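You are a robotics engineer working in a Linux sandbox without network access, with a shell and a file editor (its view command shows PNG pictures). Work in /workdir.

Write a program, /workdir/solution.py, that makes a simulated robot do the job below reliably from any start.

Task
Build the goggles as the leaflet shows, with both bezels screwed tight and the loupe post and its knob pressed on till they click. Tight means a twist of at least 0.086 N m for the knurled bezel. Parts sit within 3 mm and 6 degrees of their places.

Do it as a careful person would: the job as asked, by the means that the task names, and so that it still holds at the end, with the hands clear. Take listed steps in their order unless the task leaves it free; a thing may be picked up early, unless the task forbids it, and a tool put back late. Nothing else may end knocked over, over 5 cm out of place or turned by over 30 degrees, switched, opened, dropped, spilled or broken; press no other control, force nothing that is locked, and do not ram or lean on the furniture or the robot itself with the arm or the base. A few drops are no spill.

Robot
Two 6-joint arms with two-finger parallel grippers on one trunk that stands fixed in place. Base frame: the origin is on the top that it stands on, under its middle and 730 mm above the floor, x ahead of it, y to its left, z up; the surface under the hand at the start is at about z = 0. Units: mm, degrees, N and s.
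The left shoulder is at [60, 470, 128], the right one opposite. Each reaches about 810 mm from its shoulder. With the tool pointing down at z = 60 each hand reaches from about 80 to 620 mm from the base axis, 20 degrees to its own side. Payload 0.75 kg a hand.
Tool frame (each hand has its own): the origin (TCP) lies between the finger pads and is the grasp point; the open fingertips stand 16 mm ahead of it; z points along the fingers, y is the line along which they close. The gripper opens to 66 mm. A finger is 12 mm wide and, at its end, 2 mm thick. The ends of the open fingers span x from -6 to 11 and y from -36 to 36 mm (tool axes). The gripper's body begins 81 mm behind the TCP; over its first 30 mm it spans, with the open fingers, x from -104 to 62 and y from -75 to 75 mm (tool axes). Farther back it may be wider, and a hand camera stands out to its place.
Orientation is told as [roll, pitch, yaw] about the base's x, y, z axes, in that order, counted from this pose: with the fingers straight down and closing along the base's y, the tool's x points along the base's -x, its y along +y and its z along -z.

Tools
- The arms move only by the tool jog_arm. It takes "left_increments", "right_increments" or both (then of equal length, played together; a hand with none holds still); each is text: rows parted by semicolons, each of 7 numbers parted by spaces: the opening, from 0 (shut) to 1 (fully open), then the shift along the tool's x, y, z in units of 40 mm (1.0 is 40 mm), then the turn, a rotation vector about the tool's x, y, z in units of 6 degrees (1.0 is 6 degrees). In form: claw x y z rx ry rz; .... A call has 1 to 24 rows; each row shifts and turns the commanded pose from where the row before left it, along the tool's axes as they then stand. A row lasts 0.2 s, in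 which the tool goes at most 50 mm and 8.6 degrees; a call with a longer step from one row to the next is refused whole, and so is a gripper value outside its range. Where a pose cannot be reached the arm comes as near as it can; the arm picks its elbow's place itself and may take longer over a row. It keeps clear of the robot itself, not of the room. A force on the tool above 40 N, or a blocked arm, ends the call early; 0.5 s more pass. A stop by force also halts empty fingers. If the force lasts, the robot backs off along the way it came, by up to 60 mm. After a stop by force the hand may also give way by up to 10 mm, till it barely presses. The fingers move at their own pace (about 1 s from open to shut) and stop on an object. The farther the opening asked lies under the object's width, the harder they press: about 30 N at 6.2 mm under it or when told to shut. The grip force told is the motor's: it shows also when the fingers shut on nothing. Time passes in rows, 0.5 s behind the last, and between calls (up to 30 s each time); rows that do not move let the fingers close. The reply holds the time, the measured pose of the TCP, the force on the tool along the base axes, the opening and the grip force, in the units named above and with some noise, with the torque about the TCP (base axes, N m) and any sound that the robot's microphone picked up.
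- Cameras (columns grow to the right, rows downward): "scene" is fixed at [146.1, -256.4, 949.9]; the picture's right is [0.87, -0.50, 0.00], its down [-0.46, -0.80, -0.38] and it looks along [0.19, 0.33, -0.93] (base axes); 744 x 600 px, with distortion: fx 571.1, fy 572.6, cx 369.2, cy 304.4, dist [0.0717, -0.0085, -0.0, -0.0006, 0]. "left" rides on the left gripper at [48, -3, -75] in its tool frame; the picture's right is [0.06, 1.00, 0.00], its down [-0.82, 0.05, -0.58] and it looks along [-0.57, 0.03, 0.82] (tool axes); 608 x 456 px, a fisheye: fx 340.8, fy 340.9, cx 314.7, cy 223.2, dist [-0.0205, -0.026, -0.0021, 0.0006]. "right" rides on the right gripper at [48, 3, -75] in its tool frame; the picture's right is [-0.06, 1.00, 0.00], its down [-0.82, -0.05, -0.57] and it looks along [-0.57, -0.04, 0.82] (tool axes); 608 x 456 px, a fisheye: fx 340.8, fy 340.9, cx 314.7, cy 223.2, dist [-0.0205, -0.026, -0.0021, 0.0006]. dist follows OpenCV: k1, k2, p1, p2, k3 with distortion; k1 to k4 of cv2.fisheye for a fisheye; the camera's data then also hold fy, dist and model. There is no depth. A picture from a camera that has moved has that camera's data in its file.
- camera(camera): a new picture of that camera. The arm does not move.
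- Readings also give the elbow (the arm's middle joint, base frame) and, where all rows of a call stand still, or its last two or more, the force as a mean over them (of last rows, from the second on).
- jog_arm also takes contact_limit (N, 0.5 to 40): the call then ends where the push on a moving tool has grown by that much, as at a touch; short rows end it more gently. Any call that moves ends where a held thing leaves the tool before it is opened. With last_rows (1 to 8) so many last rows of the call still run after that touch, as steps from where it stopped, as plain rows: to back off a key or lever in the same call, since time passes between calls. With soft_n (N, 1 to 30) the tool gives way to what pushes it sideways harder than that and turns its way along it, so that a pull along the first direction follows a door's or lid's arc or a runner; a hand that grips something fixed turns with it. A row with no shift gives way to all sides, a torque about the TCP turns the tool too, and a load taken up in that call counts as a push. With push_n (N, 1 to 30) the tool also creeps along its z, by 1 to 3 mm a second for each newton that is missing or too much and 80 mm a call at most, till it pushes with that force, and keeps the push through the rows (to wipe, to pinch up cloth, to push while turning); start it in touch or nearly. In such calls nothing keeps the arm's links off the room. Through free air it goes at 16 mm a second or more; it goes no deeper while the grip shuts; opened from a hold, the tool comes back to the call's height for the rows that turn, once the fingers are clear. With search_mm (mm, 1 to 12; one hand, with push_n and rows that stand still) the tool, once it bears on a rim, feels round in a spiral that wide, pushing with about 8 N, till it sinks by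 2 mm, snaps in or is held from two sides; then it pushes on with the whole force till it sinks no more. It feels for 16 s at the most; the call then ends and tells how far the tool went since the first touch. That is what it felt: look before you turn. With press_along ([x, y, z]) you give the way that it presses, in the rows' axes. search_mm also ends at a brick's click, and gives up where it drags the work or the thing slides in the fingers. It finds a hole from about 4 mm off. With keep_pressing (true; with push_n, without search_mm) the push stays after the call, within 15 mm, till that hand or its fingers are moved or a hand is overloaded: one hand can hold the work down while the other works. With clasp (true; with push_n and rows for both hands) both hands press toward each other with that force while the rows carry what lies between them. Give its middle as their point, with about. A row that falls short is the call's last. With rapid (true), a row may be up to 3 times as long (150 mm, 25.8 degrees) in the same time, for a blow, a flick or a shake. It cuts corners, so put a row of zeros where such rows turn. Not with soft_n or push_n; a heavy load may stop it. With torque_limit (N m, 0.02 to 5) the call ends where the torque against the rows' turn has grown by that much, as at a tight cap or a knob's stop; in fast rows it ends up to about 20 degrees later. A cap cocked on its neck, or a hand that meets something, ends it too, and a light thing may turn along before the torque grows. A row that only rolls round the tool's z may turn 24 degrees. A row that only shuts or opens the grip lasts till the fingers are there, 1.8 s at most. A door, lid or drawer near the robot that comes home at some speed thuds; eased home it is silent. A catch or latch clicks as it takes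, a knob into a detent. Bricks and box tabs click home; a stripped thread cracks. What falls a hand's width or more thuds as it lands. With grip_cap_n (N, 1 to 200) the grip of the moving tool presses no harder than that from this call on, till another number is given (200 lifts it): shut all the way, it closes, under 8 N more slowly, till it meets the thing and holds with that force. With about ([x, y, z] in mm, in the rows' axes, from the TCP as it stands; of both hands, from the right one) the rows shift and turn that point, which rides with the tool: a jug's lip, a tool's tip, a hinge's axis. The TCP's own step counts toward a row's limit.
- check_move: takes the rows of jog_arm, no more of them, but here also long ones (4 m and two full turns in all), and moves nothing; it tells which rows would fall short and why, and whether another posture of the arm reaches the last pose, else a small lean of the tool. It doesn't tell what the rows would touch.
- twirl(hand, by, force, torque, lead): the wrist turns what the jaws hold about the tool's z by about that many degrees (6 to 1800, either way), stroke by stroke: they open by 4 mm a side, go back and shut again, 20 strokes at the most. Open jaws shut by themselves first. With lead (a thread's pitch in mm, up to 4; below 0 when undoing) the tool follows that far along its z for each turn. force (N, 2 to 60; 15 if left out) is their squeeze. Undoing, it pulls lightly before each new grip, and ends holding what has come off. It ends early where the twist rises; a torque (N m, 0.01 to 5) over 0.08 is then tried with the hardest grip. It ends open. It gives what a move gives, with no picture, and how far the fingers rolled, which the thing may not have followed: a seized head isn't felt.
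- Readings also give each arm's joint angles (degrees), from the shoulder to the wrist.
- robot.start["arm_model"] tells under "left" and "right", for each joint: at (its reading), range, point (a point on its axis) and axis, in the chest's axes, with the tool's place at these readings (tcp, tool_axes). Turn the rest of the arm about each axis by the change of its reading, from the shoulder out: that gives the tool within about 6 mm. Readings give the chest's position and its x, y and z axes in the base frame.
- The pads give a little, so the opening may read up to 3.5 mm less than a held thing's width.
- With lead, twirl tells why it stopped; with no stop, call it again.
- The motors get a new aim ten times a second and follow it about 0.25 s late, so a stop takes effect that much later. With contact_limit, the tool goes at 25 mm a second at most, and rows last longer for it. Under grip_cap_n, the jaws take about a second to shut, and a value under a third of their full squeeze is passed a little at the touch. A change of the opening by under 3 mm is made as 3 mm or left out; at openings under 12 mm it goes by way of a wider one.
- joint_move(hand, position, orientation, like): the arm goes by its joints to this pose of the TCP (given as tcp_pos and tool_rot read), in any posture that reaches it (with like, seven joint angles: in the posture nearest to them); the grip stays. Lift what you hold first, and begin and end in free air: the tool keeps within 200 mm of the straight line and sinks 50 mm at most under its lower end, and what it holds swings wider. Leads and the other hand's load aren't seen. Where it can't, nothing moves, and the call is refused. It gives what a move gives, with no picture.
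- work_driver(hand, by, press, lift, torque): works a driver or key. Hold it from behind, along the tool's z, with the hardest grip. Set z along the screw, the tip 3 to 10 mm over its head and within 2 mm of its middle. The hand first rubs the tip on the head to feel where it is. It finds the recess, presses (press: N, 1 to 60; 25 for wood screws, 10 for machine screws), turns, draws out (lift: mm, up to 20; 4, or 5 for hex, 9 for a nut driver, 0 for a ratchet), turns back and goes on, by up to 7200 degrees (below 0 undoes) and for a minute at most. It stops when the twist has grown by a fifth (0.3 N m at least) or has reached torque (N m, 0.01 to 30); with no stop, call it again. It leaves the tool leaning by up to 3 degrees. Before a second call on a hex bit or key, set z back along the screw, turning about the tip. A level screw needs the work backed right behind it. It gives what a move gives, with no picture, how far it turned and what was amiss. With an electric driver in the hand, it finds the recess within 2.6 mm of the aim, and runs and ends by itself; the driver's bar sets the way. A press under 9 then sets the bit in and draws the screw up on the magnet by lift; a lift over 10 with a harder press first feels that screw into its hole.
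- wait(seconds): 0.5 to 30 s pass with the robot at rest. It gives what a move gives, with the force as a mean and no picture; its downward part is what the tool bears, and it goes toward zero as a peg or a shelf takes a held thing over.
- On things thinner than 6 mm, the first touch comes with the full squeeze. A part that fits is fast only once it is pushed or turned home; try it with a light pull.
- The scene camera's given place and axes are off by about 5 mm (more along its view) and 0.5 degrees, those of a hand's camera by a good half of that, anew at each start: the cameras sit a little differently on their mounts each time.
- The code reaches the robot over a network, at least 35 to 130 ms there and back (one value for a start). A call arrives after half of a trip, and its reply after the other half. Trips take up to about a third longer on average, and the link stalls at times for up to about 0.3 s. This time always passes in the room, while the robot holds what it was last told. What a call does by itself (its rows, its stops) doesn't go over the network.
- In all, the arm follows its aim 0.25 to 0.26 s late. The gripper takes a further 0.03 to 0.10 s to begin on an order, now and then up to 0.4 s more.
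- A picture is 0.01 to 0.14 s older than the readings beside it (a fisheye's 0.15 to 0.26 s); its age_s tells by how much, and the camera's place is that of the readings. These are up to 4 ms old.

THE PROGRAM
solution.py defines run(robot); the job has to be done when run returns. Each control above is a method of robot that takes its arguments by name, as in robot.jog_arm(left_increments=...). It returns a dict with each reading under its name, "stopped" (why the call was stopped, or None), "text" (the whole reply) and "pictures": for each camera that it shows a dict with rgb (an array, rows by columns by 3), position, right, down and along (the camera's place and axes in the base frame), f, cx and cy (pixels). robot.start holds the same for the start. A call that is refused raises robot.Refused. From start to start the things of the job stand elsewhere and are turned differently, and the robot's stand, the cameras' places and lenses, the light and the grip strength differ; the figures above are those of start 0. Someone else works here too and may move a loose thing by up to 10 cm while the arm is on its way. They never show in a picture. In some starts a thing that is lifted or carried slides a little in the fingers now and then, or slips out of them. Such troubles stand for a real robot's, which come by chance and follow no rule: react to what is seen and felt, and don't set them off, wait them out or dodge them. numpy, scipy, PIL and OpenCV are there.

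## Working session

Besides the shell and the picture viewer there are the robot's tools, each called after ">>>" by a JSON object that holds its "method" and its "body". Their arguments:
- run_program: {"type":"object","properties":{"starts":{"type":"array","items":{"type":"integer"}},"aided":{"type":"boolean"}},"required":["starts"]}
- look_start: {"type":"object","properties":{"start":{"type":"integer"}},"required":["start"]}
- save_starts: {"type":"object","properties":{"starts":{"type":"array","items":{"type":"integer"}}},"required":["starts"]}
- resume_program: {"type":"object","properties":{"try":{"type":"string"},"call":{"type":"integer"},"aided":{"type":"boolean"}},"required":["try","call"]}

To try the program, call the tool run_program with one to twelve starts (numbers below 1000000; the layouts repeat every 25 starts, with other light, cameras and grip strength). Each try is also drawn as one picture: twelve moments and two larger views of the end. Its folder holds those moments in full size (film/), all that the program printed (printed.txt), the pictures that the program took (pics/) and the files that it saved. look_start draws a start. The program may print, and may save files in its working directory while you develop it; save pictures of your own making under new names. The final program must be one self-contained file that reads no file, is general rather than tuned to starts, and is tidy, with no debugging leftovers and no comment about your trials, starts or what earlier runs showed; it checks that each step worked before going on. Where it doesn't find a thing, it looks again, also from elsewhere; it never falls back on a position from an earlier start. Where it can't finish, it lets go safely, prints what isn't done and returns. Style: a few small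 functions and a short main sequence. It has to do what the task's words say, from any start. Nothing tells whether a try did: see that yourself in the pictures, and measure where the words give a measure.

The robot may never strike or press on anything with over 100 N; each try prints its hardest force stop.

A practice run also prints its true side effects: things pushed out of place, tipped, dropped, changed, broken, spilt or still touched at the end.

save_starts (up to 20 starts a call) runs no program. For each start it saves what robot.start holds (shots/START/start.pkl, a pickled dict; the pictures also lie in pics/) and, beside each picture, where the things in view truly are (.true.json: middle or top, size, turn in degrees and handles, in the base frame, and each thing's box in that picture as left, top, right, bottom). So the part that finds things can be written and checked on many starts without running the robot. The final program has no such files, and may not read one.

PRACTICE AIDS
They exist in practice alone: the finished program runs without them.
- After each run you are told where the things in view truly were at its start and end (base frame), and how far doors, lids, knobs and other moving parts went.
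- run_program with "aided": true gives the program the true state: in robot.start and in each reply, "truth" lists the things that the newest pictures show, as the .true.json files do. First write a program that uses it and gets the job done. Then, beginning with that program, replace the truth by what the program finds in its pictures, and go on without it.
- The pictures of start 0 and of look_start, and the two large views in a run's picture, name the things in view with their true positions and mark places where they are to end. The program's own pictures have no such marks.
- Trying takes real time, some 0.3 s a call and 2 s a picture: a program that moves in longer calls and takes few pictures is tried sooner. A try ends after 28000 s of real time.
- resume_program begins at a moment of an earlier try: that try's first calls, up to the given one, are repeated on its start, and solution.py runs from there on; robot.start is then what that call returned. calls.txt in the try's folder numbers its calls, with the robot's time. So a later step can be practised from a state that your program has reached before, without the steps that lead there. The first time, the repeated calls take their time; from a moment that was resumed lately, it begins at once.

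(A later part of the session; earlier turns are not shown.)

```bash
cd /workdir; cat src/00* src/10* src/20* src/30* 2>/dev/null
```

```text
"""Builds the leaflet's goggles with two arms, guided by the cameras on their hands.

Lengths are in mm, angles in degrees, forces in N. A pose is a 4 x 4 matrix; a small
change of pose is six numbers: a shift and a rotation vector.
"""
from dataclasses import dataclass
from itertools import product

import cv2
import numpy as np
from numpy.linalg import inv, norm
from scipy.spatial.transform import Rotation


class Trouble(Exception):
    """A step did not work out."""


# ---------------------------------------------------------------- poses

def pose(position=(0, 0, 0), rotation=np.eye(3)):
    matrix = np.eye(4)
    matrix[:3, :3], matrix[:3, 3] = rotation, position
    return matrix


def shift(x=0, y=0, z=0, rx=0, ry=0, rz=0):
    return pose((x, y, z), cv2.Rodrigues(np.radians([rx, ry, rz], dtype=float))[0])


def up(frame, height):
    return shift(z=height) @ frame


def gap(start, end):
    """The shift and turn, in the axes of start, that lead to end."""
    step = inv(start) @ end
    return np.r_[step[:3, 3], np.degrees(cv2.Rodrigues(step[:3, :3])[0].ravel())]


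def place(frame, points):
    return np.asarray(points) @ frame[:3, :3].T + frame[:3, 3]


def unit(vectors):
    return vectors / (norm(vectors, axis=-1, keepdims=True) + 1e-12)


def heading(frame):
    return np.degrees(np.arctan2(frame[1, 0], frame[0, 0]))


def lean(frame):
    return np.degrees(np.arccos(np.clip(frame[2, 2], -1, 1)))


def wrap(angle, period=360):
    return (angle + period / 2) % period - period / 2
# ---------------------------------------------------------------- the parts' shapes

class Shape:
    """Turned bodies (x, y, profile of radii and heights) and straight edges (end, end).

    A profile runs up the outside, over the top and down the inside. The first body
    stands on the origin; a search looks for it alone and then turns the rest about it.
    The shape repeats after a turn by period; 0 stands for a round one.
    """

    def __init__(self, bodies=(), lines=(), period=0):
        self.bodies, self.lines, self.period = list(bodies), list(lines), period
        points, tangents, cones = [], [], []
        for x, y, profile in self.bodies:
            profile = np.array(profile, float)
            cones += [(x, y, *a, *b) for a, b in zip(profile, profile[1:])]
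            runs = unit(np.diff(profile, axis=0))
            sharp = np.r_[True, (runs[1:] * runs[:-1]).sum(1) < 0.8, True]
            for radius, z in profile[sharp & (profile[:, 0] > 0)]:
                angle = np.linspace(0, 2 * np.pi, int(16 + 2.5 * radius), endpoint=False)
                cos, sin = np.cos(angle), np.sin(angle)
                points.append(np.c_[x + radius * cos, y + radius * sin, z + 0 * cos])
                tangents.append(np.c_[-sin, cos, 0 * cos])
        for a, b in np.array(self.lines, float):
            count = int(norm(b - a) / 2) + 1
            points.append(np.linspace(a, b, 2 * count + 1)[1::2])
            tangents.append(np.tile(unit(b - a), (count, 1)))
        self.points, self.tangents = np.vstack(points), np.vstack(tangents)
        self.cones = np.array(cones).reshape(-1, 6)
        self.top = max([z for *_, z in cones], default=0)
        self.width = np.ptp(self.points[:, :2], axis=0).max()
        self.walls = np.array([
            (x, y, r0 + u * (r1 - r0), z0 + u * (z1 - z0), (r0 - r1) / (z1 - z0))
            for x, y, r0, z0, r1, z1 in cones if z1 > z0
            for u in np.linspace(0, 1, 2 * int(1 + np.hypot(z1 - z0, r1 - r0) / 1.6) + 1)[1::2]
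        ]).reshape(-1, 5)

    def at(self, frame):
        """This shape, shifted and turned about the vertical."""
        x0, y0, z0 = frame[:3, 3]
        return Shape([(*place(frame, np.array([x, y, 0]))[:2], np.add(profile, (0, z0)))
                      for x, y, profile in self.bodies],
                     [place(frame, np.array(line)) for line in self.lines])

    def __add__(self, other):
        return Shape(self.bodies + other.bodies, self.lines + other.lines, self.period)

    def core(self):
        return Shape(self.bodies[:1])

    def contours(self, eye):
        """Points and tangents where the sight from eye grazes a curved wall."""
        x, y, radius, z, slope = np.tile(self.walls, (2, 1)).T
        cos = (radius - slope * (eye[2] - z)) / (np.hypot(eye[0] - x, eye[1] - y) + 1e-9)
        side = np.repeat([1, -1], len(self.walls))
        angle = np.arctan2(eye[1] - y, eye[0] - x) + side * np.arccos(np.clip(cos, -1, 1))
        normals = np.c_[np.cos(angle), np.sin(angle), slope]
        points = np.c_[x + radius * np.cos(angle), y + radius * np.sin(angle), z]
        return points[abs(cos) < 1], unit(np.cross(normals, eye - points))[abs(cos) < 1]

    def hides(self, points, eye):
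        """Which points lie behind one of the bodies."""
        x, y, r0, z0, r1, z1 = self.cones.T[:, :, None]
        sight = unit(eye - points)
        climb = np.where(abs(sight[:, 2]) < 1e-4, 1e-4, sight[:, 2])
        t0, dt = (z0 - points[:, 2]) / climb, (z1 - z0) / climb
        px, py = points[:, 0] - x + t0 * sight[:, 0], points[:, 1] - y + t0 * sight[:, 1]
        dx, dy, dr = dt * sight[:, 0], dt * sight[:, 1], r1 - r0
        a, b = dx * dx + dy * dy - dr * dr + 1e-9, px * dx + py * dy - r0 * dr
        square = b * b - a * (px * px + py * py - r0 * r0)
        u = (np.sqrt(abs(square)) * np.array([1, -1])[:, None, None] - b) / a
        return ((square > 0) & (u >= 0) & (u <= 1) & (t0 + u * dt > 0.3)).any((0, 1))

    def edges(self, eye):
        """Points and tangents of all edges that show from eye."""
        points, tangents = self.contours(eye)
        points, tangents = np.vstack([self.points, points]), np.vstack([self.tangents, tangents])
        free = ~self.hides(points, eye)
        return points[free], tangents[free]


def bar(start, end, width, z):
    """The two upper edges of a flat bar."""
    side = unit(np.array([start[1] - end[1], end[0] - start[0], 0])) * width / 2
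    return [(np.r_[start, z] + s, np.r_[end, z] + s) for s in (side, -side)]


def spokes(count, first, inner, outer, width, z):
    angles = np.radians(first + np.arange(count) * 360 / count)
    return [line for way in np.c_[np.cos(angles), np.sin(angles)]
            for line in bar(inner * way, outer * way, width, z)]


def fret(boss, count, first):
    rim = [(23.2, 0.5), (23.65, 3), (19.2, 3), (20, 0.5)]
    return Shape([(0, 0, rim), (0, 0, boss)], spokes(count, first, 11, 19, 1.7, 3), 360 / count)


def loupe(radius):
    ring = [(radius + 0.6, 0), (radius - 0.2, 4), (radius - 2.45, 4.7), (radius - 1.7, 3.5)]
    hub = [(6.85, 0), (6.85, 12), (2.8, 12), (3.2, 0)]
    return Shape([(0, 0, ring), (LOUPE_ARM, 0, hub)], bar((radius + 1, 0), (LOUPE_ARM - 7, 0), 3.9, 2.7), 360)


def dome(radius, z, height):
    return [(radius * np.cos(angle), z + height * np.sin(angle)) for angle in np.linspace(0, np.pi / 2, 25)]


CUP_SPAN, LUG, LOUPE_ARM = 78, (22, -38.1), 44
CUP = [(28.9, 0), (28.1, 26.2), (25.5, 26.8), (24.9, 36), (24.3, 30.3), (20.6, 30.3), (20.6, 3.2)]
FRAME = Shape([(0, 0, CUP), (0, CUP_SPAN, CUP), (*LUG, [(6.9, 14), (6.8, 26.2), (3.55, 26.2), (3.5, 14)])],
              bar((0, -32), (0, -78), 20.7, 1.5) + bar((0, 110), (0, 156), 20.7, 1.5), 360)
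LENS = Shape([(0, 0, [(23.3, 0.5), (23.8, 4), (0, 4)])])
COG_FRET = fret([(4.1, 3), (4.1, 0.5)], 5, -90)
CROSS_FRET = fret([(7, 0.5), (7, 3), (5.5, 3), (5.5, 0.5)], 4, 0)
BEZEL = Shape([(0, 0, [(29.8, 1.4), (29.6, 10), (27.6, 12), (21.15, 12), (22, 10)])])
POST = Shape([(0, 0, [(6.8, 12), (6.8, 27.2), (2.8, 27.2), (2.9, 61), (1.8, 62), (0, 62)])])
KNOB = Shape([(0, 0, [(7.9, 0)] + dome(8, 9, 6))])
LARGE_LOUPE, SMALL_LOUPE = loupe(17), loupe(12)
# ---------------------------------------------------------------- fitting shapes to pictures

SIGHT = 400


def finger_lines(width):
    """Each finger's far edge, tip and outer edge, in the tool's frame."""
    corners = np.array([(-17.8, 4.37, -29.8), (-1.67, 0, 16.1), (8.93, 0, 16.1), (8.23, 1.72, 16.1), (14.24, 14.78, -13.9)])
    return [(corners[[i, i + 1]] + (0, width / 2, 0)) * (1, side, 1) for side in (1, -1) for i in (0, 1, 3)]


class View:
    """A hand camera's picture with the arm's readings at that moment."""

    def __init__(self, picture, arm, joints, width):
        self.arm, self.joints, self.width = arm, joints, width
        self.focal = np.array([picture["f"], picture["fy"]])
        self.middle = np.array([picture["cx"], picture["cy"]])
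        self.distortion = np.r_[np.array(picture["dist"])[::-1], 1]
        self.rgb = cv2.GaussianBlur(picture["rgb"].astype(np.float32), (0, 0), 0.8)
        light = 2 * cv2.GaussianBlur(self.rgb.mean(2), (0, 0), 8)[..., None] + 50
        self.slopes = [cv2.Sobel(self.rgb, cv2.CV_32F, *order, ksize=1) / light for order in ((1, 0), (0, 1))]
        self.strengths = None

    def camera(self):
        return self.arm.camera(self.joints)

    def pixels(self, points):
        """Where points, given in the camera's frame, lie in the picture."""
        off_axis = np.hypot(points[..., 0], points[..., 1]) + 1e-9
        angle = np.minimum(np.arctan2(off_axis, points[..., 2]), 1.3)
        bent = angle * np.polyval(self.distortion, angle * angle) / off_axis
        return points[..., :2] * bent[..., None] * self.focal + self.middle

    def frames(self, points):
        pixels = self.pixels(points)
        inside = ((pixels > 5) & (pixels < np.array(self.rgb.shape[1::-1]) - 6)).all(-1)
        return inside & (norm(pixels - self.middle, axis=-1) < 0.98 * self.focal[0])

    def shows(self, points):
        """Which points lie in the picture and clear of the fingers."""
        free = self.frames(points)
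        lines = place(inv(self.arm.mount), np.array(finger_lines(self.width)))
        for finger in (lines[:3], lines[3:]):
            sides = unit(np.cross(finger[:, 0], finger[:, 1]))
            sides *= np.sign(sides @ finger.mean((0, 1)))[:, None]
            free &= (unit(points) @ sides.T).min(-1) < -0.006
        return free

    def normals(self, points, tangents):
        along = unit(self.pixels(points + 0.1 * tangents) - self.pixels(points))
        return np.c_[-along[:, 1], along[:, 0]]

    def nearest_edges(self, pixels, normals, reach):
        """How far along each normal the likeliest edge lies, and how clear it is."""
        half = max(3, int(2.5 * reach)) + 1
        steps = np.arange(-half, half + 0.1, 0.5)
        path = (pixels[:, None] + steps[:, None] * normals[:, None]).astype(np.float32)
        gx, gy = (cv2.remap(slope, path, None, cv2.INTER_CUBIC) for slope in self.slopes)
        nx, ny = normals.T[:, :, None, None]
        across, along = norm(gx * nx + gy * ny, axis=-1), norm(gy * nx - gx * ny, axis=-1)
        before, here, after = across[:, :-2], across[:, 1:-1], across[:, 2:]
        peak = (here > before) & (here >= after) & (here > 1.5 * along[:, 1:-1])
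        offsets = steps[1:-1] + 0.25 * peak * (before - after) / np.minimum(before - 2 * here + after, -1e-9)
        weights = peak * clarity(here) * np.exp(-0.5 * (offsets / reach) ** 2)
        best = np.arange(len(pixels)), weights.argmax(1)
        return offsets[best], weights[best]

    def edge_strength(self, pixels, normals):
        """How clear an edge with each normal lies within a pixel of these places."""
        if self.strengths is None:
            angles = np.arange(8) * np.pi / 8
            across = [norm(self.slopes[0] * np.cos(a) + self.slopes[1] * np.sin(a), axis=-1) for a in angles]
            self.strengths = np.array([
                cv2.dilate(np.uint8(255 * clarity(across[k]) * (across[k] > 2 * across[k - 4]) * ridge(across[k], a)),
                           np.ones((3, 3))) for k, a in enumerate(angles)])
        kind = np.rint(np.arctan2(normals[:, 1], normals[:, 0]) * 8 / np.pi).astype(int) % 8
        column, row = np.moveaxis(np.clip(pixels + 0.5, 0, np.array(self.rgb.shape[1::-1]) - 1).astype(int), -1, 0)
        return self.strengths[kind, row, column] / 255

    def colours(self, points):
        """The logarithms of red and of blue over green at those points that show."""
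        column, row = np.rint(self.pixels(points[self.shows(points)])).astype(int).T
        logs = np.log(self.rgb[row, column] + 10)
        return logs[:, [0, 2]] - logs[:, [1]]


def clarity(slope):
    return slope ** 2 / (slope ** 2 + 0.04 ** 2)


def ridge(image, angle):
    """Where image is no lower than its two neighbours in that direction."""
    step = np.rint([np.sin(angle), np.cos(angle)]).astype(int)
    return (image >= np.roll(image, step, (0, 1))) & (image >= np.roll(image, -step, (0, 1)))


def outline(view, shape, seen, cover):
    """The shape's edge points that show, in its own and the camera's frame, and their normals."""
    eye = inv(seen)[:3, 3]
    points, tangents = shape.edges(eye)
    spots = place(seen, points)
    keep = view.shows(spots) if shape.bodies else view.frames(spots)
    if cover:
        keep &= ~cover.hides(points, eye)
    return points[keep], spots[keep], view.normals(spots[keep], tangents[keep] @ seen[:3, :3].T)


def match(view, shape, seen, reach, cover=None):
    """Compares the shape at the pose seen (camera's frame) with the picture's edges.

    Gives the information on the pose, the pull on it, and the weight of each edge point.
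    """
    points, spots, normals = outline(view, shape, seen, cover)
    if len(points) < 10:
        return np.zeros((6, 6)), np.zeros(6), np.zeros(0)
    pixels = view.pixels(spots)
    offsets, weights = view.nearest_edges(pixels, normals, reach)
    slope = np.stack([((view.pixels(spots + 0.01 * axis) - pixels) * normals).sum(1) * 100
                      for axis in seen[:3, :3].T], 1)
    slope = np.c_[slope, np.radians(np.cross(points, slope))]
    weighted = slope.T * weights * 300 / (len(points) + 50)
    return weighted @ slope, weighted @ offsets, weights


def fit(sights, shape, guess, spread, cover=None, reaches=(3, 2, 1.5, 1, 1)):
    """The pose near guess that suits all sights (view, camera pose), and a score from 0 to 1."""
    found, prior = guess, np.diag(1 / np.square(spread, dtype=float))
    for reach in reaches:
        matches = [match(view, shape, inv(camera) @ found, reach, cover) for view, camera in sights]
        information, pull = (sum(m[k] for m in matches) for k in (0, 1))
        found = found @ shift(*np.linalg.solve(information + prior, pull + prior @ gap(found, guess)))
    weights = np.concatenate([m[2] for m in matches])
    return found, weights.sum() / (len(weights) + 10)


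def rate(view, shape, seen, moves, cover=None):
    """Rough scores of the shape at the pose seen, shifted by each move along its own axes."""
    _, spots, normals = outline(view, shape, seen, cover)
    scores, best = np.zeros(len(moves)), np.arange(len(moves))
    for count in (25, 120):
        every = len(spots) // count + 1
        pixels = view.pixels(np.float32(spots[::every] + (moves[best] @ seen[:3, :3].T)[:, None]))
        scores[best] = view.edge_strength(pixels, normals[::every]).sum(1) / (len(spots[::every]) + 10)
        best = np.argsort(-scores)[:100]
    return scores


def grid(half, step):
    """Points spaced by step that reach half, one number for each axis, to both sides."""
    return np.stack(np.meshgrid(*(np.arange(-(h // step), h // step + 1) * step for h in half)), -1).reshape(-1, 3)


def track(sights, shape, guesses, half, spread, cover=None, starts=1):
    """The shape's pose within about half (x, y, z) of one of the guesses, and its score."""
    moves = grid(half, norm(guesses[0][:3, 3] - sights[0][1][:3, 3]) / 190)
    peaks = []
    for guess in guesses:
        scores = np.mean([rate(view, shape, inv(camera) @ guess, moves, cover) for view, camera in sights], 0)
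        scores -= 0.02 * norm(moves, axis=1) / (max(half) + 1)
        for _ in range(starts):
            best = scores.argmax()
            peaks.append((scores[best], guess @ pose(moves[best])))
            scores[norm(moves - moves[best], axis=1) < 1.5] = 0
    peaks.sort(key=lambda peak: -peak[0])
    return max((fit(sights, shape, start, spread, cover) for _, start in peaks[:starts]), key=lambda result: result[1])


def turns(shape, guess):
    """All the ways that the shape may be turned at that place."""
    return [guess @ shift(rz=angle) for angle in np.arange(0, shape.period or 1, 4)]


def scan(view, shape, centre, half, count):
    """The likeliest places of the upright shape within half (x, y) of centre."""
    to_camera, peaks = inv(view.camera()), []
    for tile in centre + grid((half[0] + 20, half[1] + 20, 0), 44):
        seen = to_camera @ pose(tile)
        if norm(seen[:3, 3]) < SIGHT and view.frames(seen[:3, 3]):
            moves = grid((23, 23, 0), norm(seen[:3, 3]) / 190)
            scores = rate(view, shape, seen, moves)
            peaks.append((scores.max(), tile + moves[scores.argmax()]))
    return [pose(spot) for spot in distinct([peak for peak in peaks if peak[0] > 0.25], count)]


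def distinct(rated, count):
    """The best of these (score, place) that lie apart."""
    spots = []
    for _, spot in sorted(rated, key=lambda item: -item[0]):
        if len(spots) < count and all(norm(spot - other) > 10 for other in spots):
            spots.append(spot)
    return spots
```

```bash
cd /workdir; cat src/40* src/50* src/60*
```

```text
# ---------------------------------------------------------------- the arms' true geometry

JOINTS = [0, 1, 3, 4, 5, 6]
DOWN = np.diag([-1.0, 1, -1])
ERROR_SPREAD = np.r_[5, 5, 2, 0.3, 0.4, 0.3, 1, 0.7, 0.7, 2.5, 2.5, 2.5, [0.6] * 3, [0.3] * 3]


def twists(axes, points):
    """How a degree about each axis moves the base's origin, and turns it."""
    return np.c_[np.radians(np.cross(points, axes)), axes]


def free_twists(frame):
    return np.vstack([np.c_[frame[:3, :3].T, np.zeros((3, 3))], twists(frame[:3, :3].T, frame[:3, 3])])


def effect(moves, frame):
    """What these twists do to a pose, in its own axes: one column for each."""
    shifts = moves[:, :3] + np.radians(np.cross(moves[:, 3:], frame[:3, 3]))
    return np.vstack([frame[:3, :3].T @ shifts.T, frame[:3, :3].T @ moves[:, 3:].T])


class Linkage:
    """An arm's geometry, with the errors of its foot, its joints and its flange."""

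    def __init__(self, start, hand):
        model = start["arm_model"][hand]
        chest = pose(start["chest position"], np.transpose(start["chest axes"]))
        self.hand, self.side = hand, 1 if hand == "left" else -1
        self.axes = unit(np.array(model["axis"])[JOINTS] @ chest[:3, :3].T)
        self.points = place(chest, np.array(model["point"])[JOINTS])
        self.home, self.limits = np.array(model["at"])[JOINTS], np.array(model["range"])[JOINTS]
        self.home_tool = chest @ pose(model["tcp"], Rotation.from_matrix(np.transpose(model["tool_axes"])).as_matrix())
        self.errors = np.zeros(18)
        along = unit(np.array([-0.572, 0.033 * self.side, 0.82]))
        down = unit(np.cross(along, (0.06 * self.side, 1, 0)))
        self.mount = pose((47.5, -3 * self.side, -75.3), np.c_[np.cross(down, along), down, along])

    def chain(self, joints, errors):
        """The tool's pose, and the twists of the foot, the joints and the flange."""
        foot = link = shift(*errors[:6])
        axes, points = [], []
        for axis, point, angle in zip(self.axes, self.points, joints - self.home + errors[6:12]):
            axes.append(link[:3, :3] @ axis)
            points.append(place(link, point))
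            link = link @ pose(point) @ shift(0, 0, 0, *axis * angle) @ pose(-point)
        tool = link @ self.home_tool @ shift(*errors[12:])
        return tool, np.vstack([free_twists(foot), twists(np.array(axes), np.array(points)), free_twists(tool)])

    def tool(self, joints):
        return self.chain(joints, self.errors)[0]

    def camera(self, joints):
        return self.tool(joints) @ self.mount

    def told(self, joints):
        """The tool's pose as the robot's readings and orders have it."""
        return self.chain(joints, np.zeros(18))[0]

    def solve(self, goal, joints, errors=None):
        """Joint angles near these that bring the tool to goal, or None."""
        for _ in range(30):
            tool, moves = self.chain(joints, self.errors if errors is None else errors)
            miss = gap(tool, goal)
            if norm(miss) < 0.005:
                return joints
            step = np.linalg.lstsq(effect(moves[6:12], tool), miss, rcond=1e-4)[0]
            joints = joints + step / max(1, abs(step).max() / 25)
        return None

    def read(self, reply):
        """The joint angles of a reply, refined by its finer reading of the tool's pose."""
        turn = Rotation.from_euler("xyz", reply[self.hand + "_tool_rot"], degrees=True).as_matrix()
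        coarse = np.array(reply[self.hand + "_joint angles"])[JOINTS]
        fine = self.solve(pose(reply[self.hand + "_tcp_pos"], turn @ DOWN), coarse, np.zeros(18))
        return coarse if fine is None else fine

    def find_mount(self, views):
        """Finds the camera's true place on the hand from the fingers' edges."""
        fingers, nominal = Shape(lines=finger_lines(views[0].width)), self.mount
        found, score = track([(view, nominal) for view in views], fingers, [np.eye(4)], (9, 9, 9), [5, 5, 5, 1, 1, 1], starts=6)
        self.mount = inv(found) @ nominal
        return score


class Landmark:
    """A thing's pose for as long as nobody touches it, with what is known of it beforehand."""

    def __init__(self, guess, spread):
        self.pose = self.guess = guess
        self.spread, self.sightings = np.array(spread, float), []

    def add(self, view, shape, seen, cover=None):
        """Notes where the view alone, free of all that was known, has the thing (camera's frame)."""
        information, pull, _ = match(view, shape, seen, 1, cover)
        seen = seen @ shift(*np.linalg.solve(information + 0.01 * np.eye(6), pull))
        blur = np.diag([0.25, 0.25, 0.25, 0.15, 0.15, 0.15]) ** 2
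        self.sightings.append((view.arm, view.joints, seen, inv(inv(information + 1e-6 * np.eye(6)) + blur)))


def calibrate(arms, landmarks, rounds=3):
    """Adjusts the arms' errors and the landmarks' poses till all sightings agree."""
    size = 18 * len(arms) + 6 * len(landmarks)
    for _ in range(rounds):
        spread = np.r_[np.tile(ERROR_SPREAD, len(arms)), np.ravel([mark.spread for mark in landmarks])]
        normal = np.diag(spread ** -2)
        pull = normal @ np.concatenate([-arm.errors for arm in arms] + [gap(m.pose, m.guess) for m in landmarks])
        for number, mark in enumerate(landmarks):
            for arm, joints, seen, information in mark.sightings:
                tool, moves = arm.chain(joints, arm.errors)
                miss = gap(mark.pose, tool @ arm.mount @ seen)
                slope = np.c_[-effect(moves, mark.pose), np.eye(6)]
                index = np.r_[18 * arms.index(arm) + np.arange(18), size - 6 * (len(landmarks) - number) + np.arange(6)]
                weighted = slope.T @ information / np.sqrt(1 + miss @ information @ miss / 10)
                normal[np.ix_(index, index)] += weighted @ slope
                pull[index] += weighted @ miss
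        step = np.linalg.solve(normal, pull)
        for arm, change in zip(arms, step[:18 * len(arms)].reshape(-1, 18)):
            arm.errors = arm.errors + change
        for mark, change in zip(landmarks, step[18 * len(arms):].reshape(-1, 6)):
            mark.pose = mark.pose @ shift(*change)
# ---------------------------------------------------------------- moving an arm

REACH, WIDEST, SAFE_HEIGHT = 600, 66, 140
SAG = np.array([0, 1.1, 0.45, 0, 0, 0])
FRICTION = np.array([0.15, 0.95, 0.2, 0.1, 0.1, 0.1])


def hand_pose(position, yaw=0, tilt=0):
    """The tool's pose: fingers down, then leaning away from the camera by tilt."""
    return shift(*position, rz=yaw) @ pose(rotation=DOWN) @ shift(ry=-tilt)


class Arm(Linkage):
    """Moves one arm by its true geometry, allowing for the sag and friction of its joints."""

    def __init__(self, robot, hand):
        super().__init__(robot.start, hand)
        self.robot, self.opening, self.heard = robot, WIDEST, ""
        self.take(robot.start)
        self.order = self.joints - SAG

    def take(self, reply):
        self.joints, self.stopped = self.read(reply), reply.get("stopped")
        self.width, self.load = reply[self.hand + "_gripper_width"], reply[self.hand + "_contact_force"][2]
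        self.twist = reply[self.hand + "_moment"][2]
        self.heard += str(reply.get("heard") or "")
        if self.stopped:
            self.order = self.joints

    def call(self, name, **arguments):
        try:
            self.take(getattr(self.robot, name)(**arguments))
        except self.robot.Refused as refusal:
            raise Trouble(f"the {self.hand} arm refused a move: {refusal}")
        if self.stopped and "torque_limit" not in arguments:
            raise Trouble(self.stopped)

    def now(self):
        return self.tool(self.joints)

    def jog(self, steps, **options):
        rows = [" ".join(f"{value:.5f}" for value in (self.opening / WIDEST, *step / [40, 40, 40, 6, 6, 6])) for step in steps]
        self.call("jog_arm", **{self.hand + "_increments": "; ".join(rows)}, **options)

    def send(self, orders, **options):
        """Plays joint orders as rows of steps of the tool."""
        path = [self.order]
        for order in orders:
            step = gap(self.told(path[-1]), self.told(order))
            path.extend(np.linspace(path[-1], order, int(max(norm(step[:3]) / 45, norm(step[3:]) / 8)) + 2)[1:])
        while len(path) > 1:
            part, path = path[:25], path[24:]
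            self.order = part[-1]
            self.jog([gap(self.told(a), self.told(b)) for a, b in zip(part, part[1:])], **options)

    def command(self, order):
        """Sets the joints' order outright."""
        goal = self.told(order)
        angles = Rotation.from_matrix(goal[:3, :3] @ DOWN).as_euler("xyz", degrees=True)
        self.order = order
        self.call("joint_move", hand=self.hand, position=goal[:3, 3].tolist(), orientation=angles.tolist(),
                  like=np.insert(order, 2, 0).tolist())

    def unload(self):
        """Stays in place, but presses on nothing."""
        self.command(self.joints - SAG)

    def bearing(self, point):
        return np.degrees(np.arctan2(point[1] - self.points[1, 1], point[0] - self.points[1, 0]))

    def posture(self, goal):
        """The joint angles for a pose of the tool, elbow up, or None if it is out of reach."""
        wrist = place(goal, np.array([0, 0, -200]))
        if norm(wrist - self.points[1]) > REACH:
            return None
        bearing = self.bearing(wrist)
        joints = self.solve(goal, np.array([-bearing, 20, 65, 0, 90, heading(goal) + 180 - bearing]) * [self.side, 1, 1, 1, 1, self.side])
        if joints is None or (abs(wrap(joints) - self.limits.mean(1)) > np.ptp(self.limits, axis=1) / 2 - 4).any():
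            return None
        return wrap(joints)

    def near(self, goal):
        """The goal, drawn toward the shoulder till it is within reach."""
        inward = unit((self.points[1] - goal[:3, 3]) * (1, 1, 0))
        for distance in range(0, 200, 10):
            if self.posture(pose(distance * inward) @ goal) is not None:
                return pose(distance * inward) @ goal
        raise Trouble(f"the {self.hand} arm cannot get near there")

    def jump(self, goal):
        """Goes by the joints, through free air, as near to goal as it gets."""
        joints = self.posture(self.near(goal))
        self.command(joints - SAG + FRICTION * np.sign(joints - self.joints))

    def glide(self, goal, pace=30):
        """Moves the tool along a straight line, by pace a row."""
        start, end, origin = self.joints, self.posture(goal), self.now()[:3, 3]
        if end is None:
            raise Trouble(f"the {self.hand} arm cannot reach there")
        sliding = np.minimum(abs(end - start) / 0.4, 1)
        lead = (1 - sliding) * (self.order - start) + sliding * (FRICTION * np.sign(end - start) - SAG)
        count, orders = int(max(norm(goal[:3, 3] - origin) / pace, abs(end - start)[3:].max() / 6)) + 1, []
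        for share in np.arange(1, count + 1) / count:
            between = start + share * (end - start)
            exact = self.solve(pose(origin + share * (goal[:3, 3] - origin), self.tool(between)[:3, :3]), between)
            orders.append(lead + (between if exact is None else exact))
        self.send(orders)

    def rise(self, height, pace=8):
        """Goes straight up to that height of the TCP, as far as it reaches."""
        for climb in np.arange(height - self.now()[2, 3], 3, -10):
            if self.posture(up(self.now(), climb)) is not None:
                return self.glide(up(self.now(), climb), pace)

    def reach(self, goal):
        """Goes up, across and down to goal."""
        self.rise(SAFE_HEIGHT, 20)
        self.jump(up(goal, max(0, SAFE_HEIGHT - goal[2, 3])))
        self.glide(goal)

    def settle(self, goal, point, across, below, above):
        """Steps till a point of the tool lies where goal has it; base, elbow and wrist do the work."""
        for slack in np.linspace(1, 2.5, 60):
            tool, moves = self.chain(self.joints, self.errors)
            miss = place(goal, point) - place(tool, point)
            if self.load > 7 and -2 < miss[2] < 0:
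                miss[2] = 0
            if norm(miss[:2]) < across * slack and -above * slack < miss[2] < below * slack:
                return
            if self.load > 14:
                raise Trouble(f"the {self.hand} hand meets something")
            step, turn = np.r_[0.7 * miss[:2], np.clip(0.5 * miss[2], -2, 3)], np.zeros(6)
            turn[::2] = np.linalg.solve(effect(moves[6:12:2], pose(place(tool, point)))[:3], step)
            self.send([self.order + turn])
        raise Trouble(f"the {self.hand} arm does not come to its place")

    def grip(self, opening, force=200):
        self.opening = min(opening, WIDEST)
        self.send([self.order], grip_cap_n=force)

    def holds(self):
        return self.opening == 0 and self.width > 2

    def let_go(self):
        """Opens a little and backs off upward."""
        self.unload()
        self.grip(self.width + 10)
        self.rise(self.now()[2, 3] + 30)

    def push(self, force, rows=8, **options):
        """Presses straight down."""
        self.send([self.order] * rows, push_n=force, press_along=(-self.now()[2, :3]).tolist(), **options)

    def roll(self, angle, pace=22, **options):
        """Sets the grip and then turns the wrist, clockwise as seen from the hand, by pace a row."""
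        count = int(abs(angle) / pace) + 1
        self.order = self.order - np.eye(6)[5] * self.side * angle
        self.jog(np.outer([0] + [angle / count] * count, np.eye(6)[5]), **options)

    def look(self):
        self.send([self.order])
        picture = self.robot.camera(camera=self.hand)["pictures"][self.hand]
        return View(picture, self, self.joints, self.width)

    def park(self):
        home = hand_pose((230, 400 * self.side, 250), -30 * self.side)
        if norm(self.now()[:3, 3] - home[:3, 3]) > 50:
            self.rise(SAFE_HEIGHT, 20)
            self.jump(home)
# ---------------------------------------------------------------- the parts and where they go

TABLE_TOP, BOARD_TOP, PEDESTAL_TOP = LEVELS = 0, 9, 19
RIM, LUG_TOP, PIN_TOP = 36, 26, 76


@dataclass(eq=False)
class Part:
    """A part, its seat on the frame, and how it is held. Heights count from the foot."""

    name: str
    shape: Shape
    tints: tuple = ()               # its colours against the board's, without and with glare
    seat: np.ndarray = None         # its pose on the frame
    entry: float = 0                # the height at which it meets the frame
    grip: tuple = (0, 0, 0)         # the point to which the finger tips go
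    width: float = 0                # its width between the fingers
    level: float = BOARD_TOP        # the height at which it is laid out
    mark: Landmark = None           # where it lies, while it is loose
    sits: np.ndarray = None         # its pose on the frame, once it is there
    fast: bool = False              # whether it has been screwed tight or has clicked

    @property
    def thin(self):
        return self.shape.top < 6

    @property
    def loupe(self):
        return self.shape.period == 360

    def miss(self):
        """How far the part sits beside and above its seat, how it leans, and how it is turned."""
        offset = place(self.sits, self.grip) - place(self.seat, self.grip)
        turn = wrap(heading(self.sits) - heading(self.seat), self.shape.period) if self.shape.period else 0
        return norm(offset[:2]), offset[2], lean(self.sits), turn


def leaflet():
    """The parts in the leaflet's order."""
    def on_post(z, turn):
        return shift(*LUG, z, rz=turn) @ shift(x=-LOUPE_ARM)

    green, orange = ((-1, -0.5), (-0.6, -0.1), (-0.2, 0.2)), ((0.45, -1.15), (0.2, -0.8), (-0.05, -0.45))
    brass, copper, steel = ((0.06, -0.35),), ((0.28, -0.25),), ((-0.04, 0.1),)
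    return [
        Part("green lens", LENS, green, shift(0, CUP_SPAN, 30.3), RIM, (0, 0, 0.7), 47.6, PEDESTAL_TOP),
        Part("orange lens", LENS, orange, shift(0, 0, 30.3), RIM, (0, 0, 0.7), 47.6, PEDESTAL_TOP),
        Part("cog fret", COG_FRET, copper, shift(0, CUP_SPAN, 34.3), RIM, (0, 0, 0.2), 47.4, PEDESTAL_TOP),
        Part("cross fret", CROSS_FRET, steel, shift(0, 0, 34.3), RIM, (0, 0, 0.2), 47.4, PEDESTAL_TOP),
        Part("left bezel", BEZEL, brass, shift(0, CUP_SPAN, 27.7), RIM + 1.3, (0, 0, 3), 59.2),
        Part("right bezel", BEZEL, brass, shift(0, 0, 27.7), RIM + 1.3, (0, 0, 3), 59.2),
        Part("loupe post", POST, steel, shift(*LUG, 14), LUG_TOP, (0, 0, 30), 5.8),
        Part("large loupe", LARGE_LOUPE, brass, on_post(41, -60), PIN_TOP, (LOUPE_ARM, 0, 4.5), 13.7),
        Part("small loupe", SMALL_LOUPE, brass, on_post(53, -135), PIN_TOP, (LOUPE_ARM, 0, 4.5), 13.7),
        Part("knob", KNOB, copper, shift(*LUG, 66), PIN_TOP, (0, 0, 2.5), 16)]
```

```bash
cd /workdir; cat src/65* src/70*
```

```text
# ---------------------------------------------------------------- finding things

STATIONS = [(290, 60, 190, 10, 0), (330, 100, 170, 85, 0), (390, 115, 200, 45, 5), (350, 110, 230, -55, -5),
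            (350, 240, 230, 0, -5), (260, 90, 230, -90, -10), (150, 200, 240, 0, -15), (240, 110, 220, 140, 0)]
MIDDLE, EXTENT = (310, 50), (250, 370)
BOARD_BACK = 208
LOOSE, UPRIGHT = [50, 50, 8, 10, 10, 50], [50, 50, 0.2, 0.1, 0.1, 50]
LIKELY, CLOSE_BY = 0.45, 0.3


def sights(views):
    return [(view, view.camera()) for view in views]


def facing(views, shape, found):
    """The views that show a good share of the shape at that pose."""
    points = [place(inv(view.camera()) @ found, shape.points) for view in views]
    return [view for view, spots in zip(views, points) if norm(spots.mean(0)) < SIGHT and view.shows(spots).mean() > 0.5]


def follow(views, shape, guess, doubt):
    """Each view that shows the shape, with its pose in the camera's frame and its score."""
    guesses = [guess @ shift(rz=angle) for angle in grid((doubt / 3 * bool(shape.period), 0, 0), 3)[:, 0]]
    spread = [5, 5, 0.5 + doubt / 4, *[3 if shape.width > 25 else 1] * 2, 4]
    tracks = [(view, *track(sights([view]), shape, guesses, (doubt, doubt, 0), spread)) for view in facing(views, shape, guess)]
    return sorted(((view, inv(view.camera()) @ found, score) for view, found, score in tracks), key=lambda item: -item[2])


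def tint(view, shape, seen):
    """The colour of the shape's upper faces against that of its surroundings."""
    turn = np.exp(1j * np.linspace(0, 2 * np.pi, 24, endpoint=False))
    faces = np.vstack([np.c_[x + (r0 + r1) / 2 * turn.real, y + (r0 + r1) / 2 * turn.imag, [(z0 + z1) / 2] * 24]
                       for x, y, r0, z0, r1, z1 in shape.cones if r0 > r1 + 0.3])
    around = np.vstack([np.c_[radius * turn.real, radius * turn.imag, [0] * 24] for radius in (45, 60, 75)])
    own, rest = (view.colours(place(seen, points)) for points in (faces, around))
    return np.median(own, 0) - np.median(rest, 0) if len(own) and len(rest) else np.zeros(2)


def merit(part, view, seen, score):
    """The score of a match, less what its colour speaks against it."""
    stain = norm(tint(view, part.shape, seen) - part.tints, axis=1).min() if part.tints else 0
    return score - 0.25 * max(0, stain - 0.2)


def examine(part, views, spot, doubt):
    """How well the part matches the thing at spot, and its track in each view."""
    cores = follow(views, part.shape.core(), pose(spot), doubt)[:4]
    if len(cores) < 2:
        return 0, []
    poses = [view.camera() @ seen for view, seen, _ in cores]
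    aligned = [(view, pose(spot - found[:3, 3]) @ view.camera()) for (view, *_), found in zip(cores, poses)]
    guesses = turns(part.shape, pose(spot, poses[0][:3, :3]))
    found, _ = track(aligned[:1 if doubt > 10 else 4], part.shape, guesses, (1.5, 1.5, 0), [2, 2, 1, 3, 3, 4], starts=3)
    tracks = follow(views, part.shape, found, doubt)
    merits = sorted((merit(part, *item) for item in tracks), reverse=True)
    return np.mean(merits[:max(4, len(merits) * 2 // 3)]) if len(merits) > 1 else 0, tracks


def columns(shape, frame):
    """Upright cylinders (x, y, radius, top) that hold the shape at that pose."""
    return [(*place(frame, np.array([x, y, z]))[:2], radius, frame[2, 3] + z)
            for x, y, profile in shape.bodies for radius, z in profile]


class Bench:
    """The arms, the frame and the parts, with all that the cameras have told of them."""

    def __init__(self, robot):
        self.arms = [Arm(robot, hand) for hand in ("left", "right")]
        self.frame, self.parts = Part("frame", FRAME), leaflet()
        self.marks, self.stands, self.board = [], [(0, 0, 2000, TABLE_TOP)], pose((*MIDDLE, BOARD_TOP))

    def make_way(self, arm):
        for other in self.arms:
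            if other is not arm:
                other.park()

    def approach(self, arm, goal):
        self.make_way(arm)
        arm.reach(goal)

    def tour(self, number=0):
        """Takes pictures all over the table; each number does so from other places."""
        views, stations = [], STATIONS + number * np.array([-30, 25, 0, -25, 0])
        for arm in self.arms[::-1]:
            self.make_way(arm)
            arm.rise(SAFE_HEIGHT, 20)
            for x, y, z, yaw, tilt in stations:
                arm.jump(hand_pose((x, MIDDLE[1] + arm.side * y, z), -arm.side * yaw, tilt))
                views.append(arm.look())
        return views

    def survey(self):
        """Finds the frame and the parts, and with them the errors of the arms."""
        views = self.tour()
        for arm in self.arms:
            if arm.find_mount([view for view in views if view.arm is arm][::2]) < 0.6:
                raise Trouble(f"the {arm.hand} camera does not show the fingers")
        if not self.search(self.frame, views, MIDDLE, EXTENT, 40):
            views += self.tour(1)
        self.review(views, 20)
        if not self.search(self.frame, views, MIDDLE, EXTENT, 8):
            raise Trouble("the frame is not to be seen")
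        self.board = self.frame.mark.pose
        for doubt in (8, 5):
            for part in sorted(self.parts, key=lambda part: -len(part.shape.points)):
                if not part.mark:
                    self.search(part, views, MIDDLE, EXTENT, doubt)
            self.review(views, doubt / 2)
        self.stands += [(*part.mark.pose[:2, 3], 13 if part.thin else 9, PEDESTAL_TOP + 1)
                        for part in self.parts if part.mark and (part.thin or part.shape is POST)]
        bezels = [part for part in self.parts if part.shape is BEZEL and part.mark]
        for part, mark in zip(bezels, sorted((part.mark for part in bezels), key=lambda mark: -mark.pose[1, 3])):
            part.mark = mark

    def review(self, views, doubt):
        """Matches all things anew in all views, and fits the arms to them."""
        self.marks = []
        for part in (self.frame, *self.parts):
            if part.mark:
                self.note(part, part.mark.pose, follow(views, part.shape, part.mark.pose, doubt))
                if len(part.mark.sightings) < 2:
                    part.mark = None
        calibrate(self.arms, self.marks, 5)

    def note(self, part, found, tracks=()):
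        """Gives the part a new landmark, upright on a known level if it seems to be so."""
        level = BOARD_TOP if part is self.frame else min(LEVELS, key=lambda z: abs(z - found[2, 3]))
        if part is self.frame or abs(level - found[2, 3]) < 3 and (lean(found) < 6 or part.shape.width < 25):
            part.mark = Landmark(shift(*found[:2, 3], level, rz=heading(found)), UPRIGHT)
        else:
            part.mark = Landmark(found, LOOSE)
        self.marks.append(part.mark)
        for view, seen, score in tracks:
            if score > LIKELY:
                part.mark.add(view, part.shape, seen)

    def search(self, part, views, centre, half, doubt, levels=None):
        """Looks for the part all over these views, which may be off by doubt."""
        core, rated = Part("", part.shape.core(), part.tints), []
        taken = np.array(self.obstacles(part, stands=False) or [(0, 0, 0, 0)])
        for view, level in product(views, levels or [part.level]):
            for guess in scan(view, core.shape, np.r_[centre, level], half, 6):
                found, score = fit(sights([view]), core.shape, guess, [5, 5, doubt / 4, 4, 4, 1], reaches=(4, 3, 2, 1, 1))
                free = (norm(taken[:, :2] - found[:2, 3], axis=1) > taken[:, 2] + 3).all()
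                if score > LIKELY and free and (inv(self.board) @ found)[0, 3] < BOARD_BACK:
                    rated.append((merit(core, view, inv(view.camera()) @ found, score), found[:3, 3]))
        best, tracks = max((examine(part, views, spot, doubt) for spot in distinct(rated, 5)),
                           key=lambda result: result[0], default=(0, []))
        if best > LIKELY:
            mark = Landmark(tracks[0][0].camera() @ tracks[0][1], LOOSE)
            for view, seen, score in tracks:
                if score > LIKELY:
                    mark.add(view, part.shape, seen)
            calibrate(self.arms, self.marks + [mark], 5)
            self.note(part, mark.pose, tracks)
            calibrate(self.arms, self.marks)
        return best > LIKELY

    def locate(self, part):
        """Looks for a part whose place is not known."""
        for number in range(3):
            views = self.tour(number)
            if part is not self.frame and self.frame.mark:
                self.note(self.frame, self.frame.mark.pose, follow(views, self.frame.shape, self.frame.mark.pose, 3))
            if self.search(part, views, MIDDLE, EXTENT, 4, [BOARD_TOP] if part is self.frame else LEVELS):
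                return
        raise Trouble(f"the {part.name} is not to be seen")

    def see(self, view, part, cover=None, afresh=True):
        """The part's pose from close by; afresh forgets what earlier views have shown."""
        old = part.mark
        guesses = [old.pose @ shift(rz=angle) for angle in ((0, -3, 3, -6, 6) if part.shape.period else [0])]
        found, score = track(sights([view]), part.shape, guesses, (7, 7, 0), np.minimum(old.spread * 5, 3), cover, starts=2)
        if score < CLOSE_BY:
            part.mark = None
            raise Trouble(f"the {part.name} is not where it was")
        if afresh or norm(gap(old.pose, found)[:2]) > 1.5:
            self.note(part, found if old.spread[3] > 1 else shift(*found[:2, 3], old.pose[2, 3], rz=heading(found)))
        part.mark.add(view, part.shape, inv(view.camera()) @ found, cover)
        calibrate(self.arms, self.marks, 2)
        return part.mark.pose

    def seat(self, part, sits):
        """Notes where the part sits on the frame; None takes it off."""
        part.sits, part.mark = sits, None
        self.frame.shape = self.built()

    def built(self, but=None):
        """The shape of the frame with the parts that sit on it."""
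        return sum((part.shape.at(part.sits) for part in self.parts if part.sits is not None and part is not but), FRAME)

    def obstacles(self, but=None, stands=True):
        """Upright cylinders (x, y, radius, top) round all known things."""
        things = [part for part in (self.frame, *self.parts) if part.mark and part is not but]
        return (self.stands if stands else []) + [c for part in things for c in columns(part.shape, part.mark.pose)]
# ---------------------------------------------------------------- choosing a grasp

LEAFLET_FOOT, LEAFLET_SLANT = 208, 0.7


def room(points, obstacles):
    """The least distance from these points to upright cylinders."""
    x, y, radius, top = np.transpose(obstacles)[:, :, None]
    beside = np.hypot(points[:, 0] - x, points[:, 1] - y) - radius
    return np.hypot(np.maximum(beside, 0), np.maximum(points[:, 2] - top, 0)).min()


def hand_points(opening):
    """Points on the fingers and on the underside of the gripper's body."""
    fingers = [(x, side * (opening / 2 + y), 16 - h) for h in (0, 4, 8, 14, 22, 32, 45, 60) for side in (1, -1)
               for x in np.linspace(-1.7 - 0.35 * h, 8.9 + 0.18 * h, 4) for y in (0, 2 + 0.43 * h)]
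    return np.vstack([fingers, grid((83, 75, 0), 16.5) + (-21, 0, -81)])


def tips_at(point, yaw, tilt=0, pad=3.3):
    """The tool's pose that has the finger tips at point, pad along its x."""
    return hand_pose(point, yaw, tilt) @ shift(-pad, 0, -16)


def grasp(part, yaw, tilt):
    """The tool's pose in the part's frame."""
    return tips_at(np.add(part.grip, (0, 0, 0.025 * tilt)), yaw, tilt, 0.5 if part.shape is BEZEL else 3.3 + 0.13 * tilt)


def effort(bench, arm, tool, hand, obstacles):
    """How awkward a pose of the tool is: stretched, twisted or close to other things."""
    joints, points = arm.posture(up(tool, 45)), place(tool, hand)
    if joints is None or (place(inv(bench.board), points) @ (1, 0, -LEAFLET_SLANT)).max() > LEAFLET_FOOT:
        return np.inf
    return (max(0, 40 - joints[2]) / 10) ** 2 + (joints[5] / 80) ** 2 + 30 * max(0, 1 - room(points, obstacles) / 6) ** 2


def plan(bench, part, goal):
    """The easiest way to take the part and set it at goal: the arm, its grasp, and how the part is spun."""
    obstacles, hand = bench.obstacles(part), hand_points(min(part.width + 12, WIDEST))
    least, way, known = np.inf, None, {}
    for tilt, arm, yaw in product([0] if part.shape is BEZEL else (0, 7, 14, 20, 26), bench.arms, range(0, 360, 12)):
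        hold = grasp(part, yaw, tilt)
        taking = (tilt / 12) ** 2 + effort(bench, arm, part.mark.pose @ hold, hand, obstacles)
        for spin in range(0, 360, int(part.shape.period) or 12) if taking < least else ():
            key = tilt, arm, (yaw + spin) % 360
            if key not in known:
                known[key] = effort(bench, arm, goal @ shift(rz=spin) @ hold, hand, obstacles)
            if taking + known[key] < least:
                least, way = taking + known[key], (arm, hold, shift(rz=spin))
    return way


def free_spot(bench, part):
    """A clear place on the board that both arms reach; the part lies there as on its seat."""
    def clearance(spot):
        return min(room(place(spot, part.shape.points * (1, 1, 0)), bench.obstacles(part, stands=False)), 30)

    spots = [bench.board @ shift(x, y, rz=heading(part.seat)) @ pose(-np.multiply(part.grip, (0.5, 0, 0)))
             for x in (-80, 90) for y in (0, -40, 40, 80, 120)]
    return max(spots, key=clearance)
```

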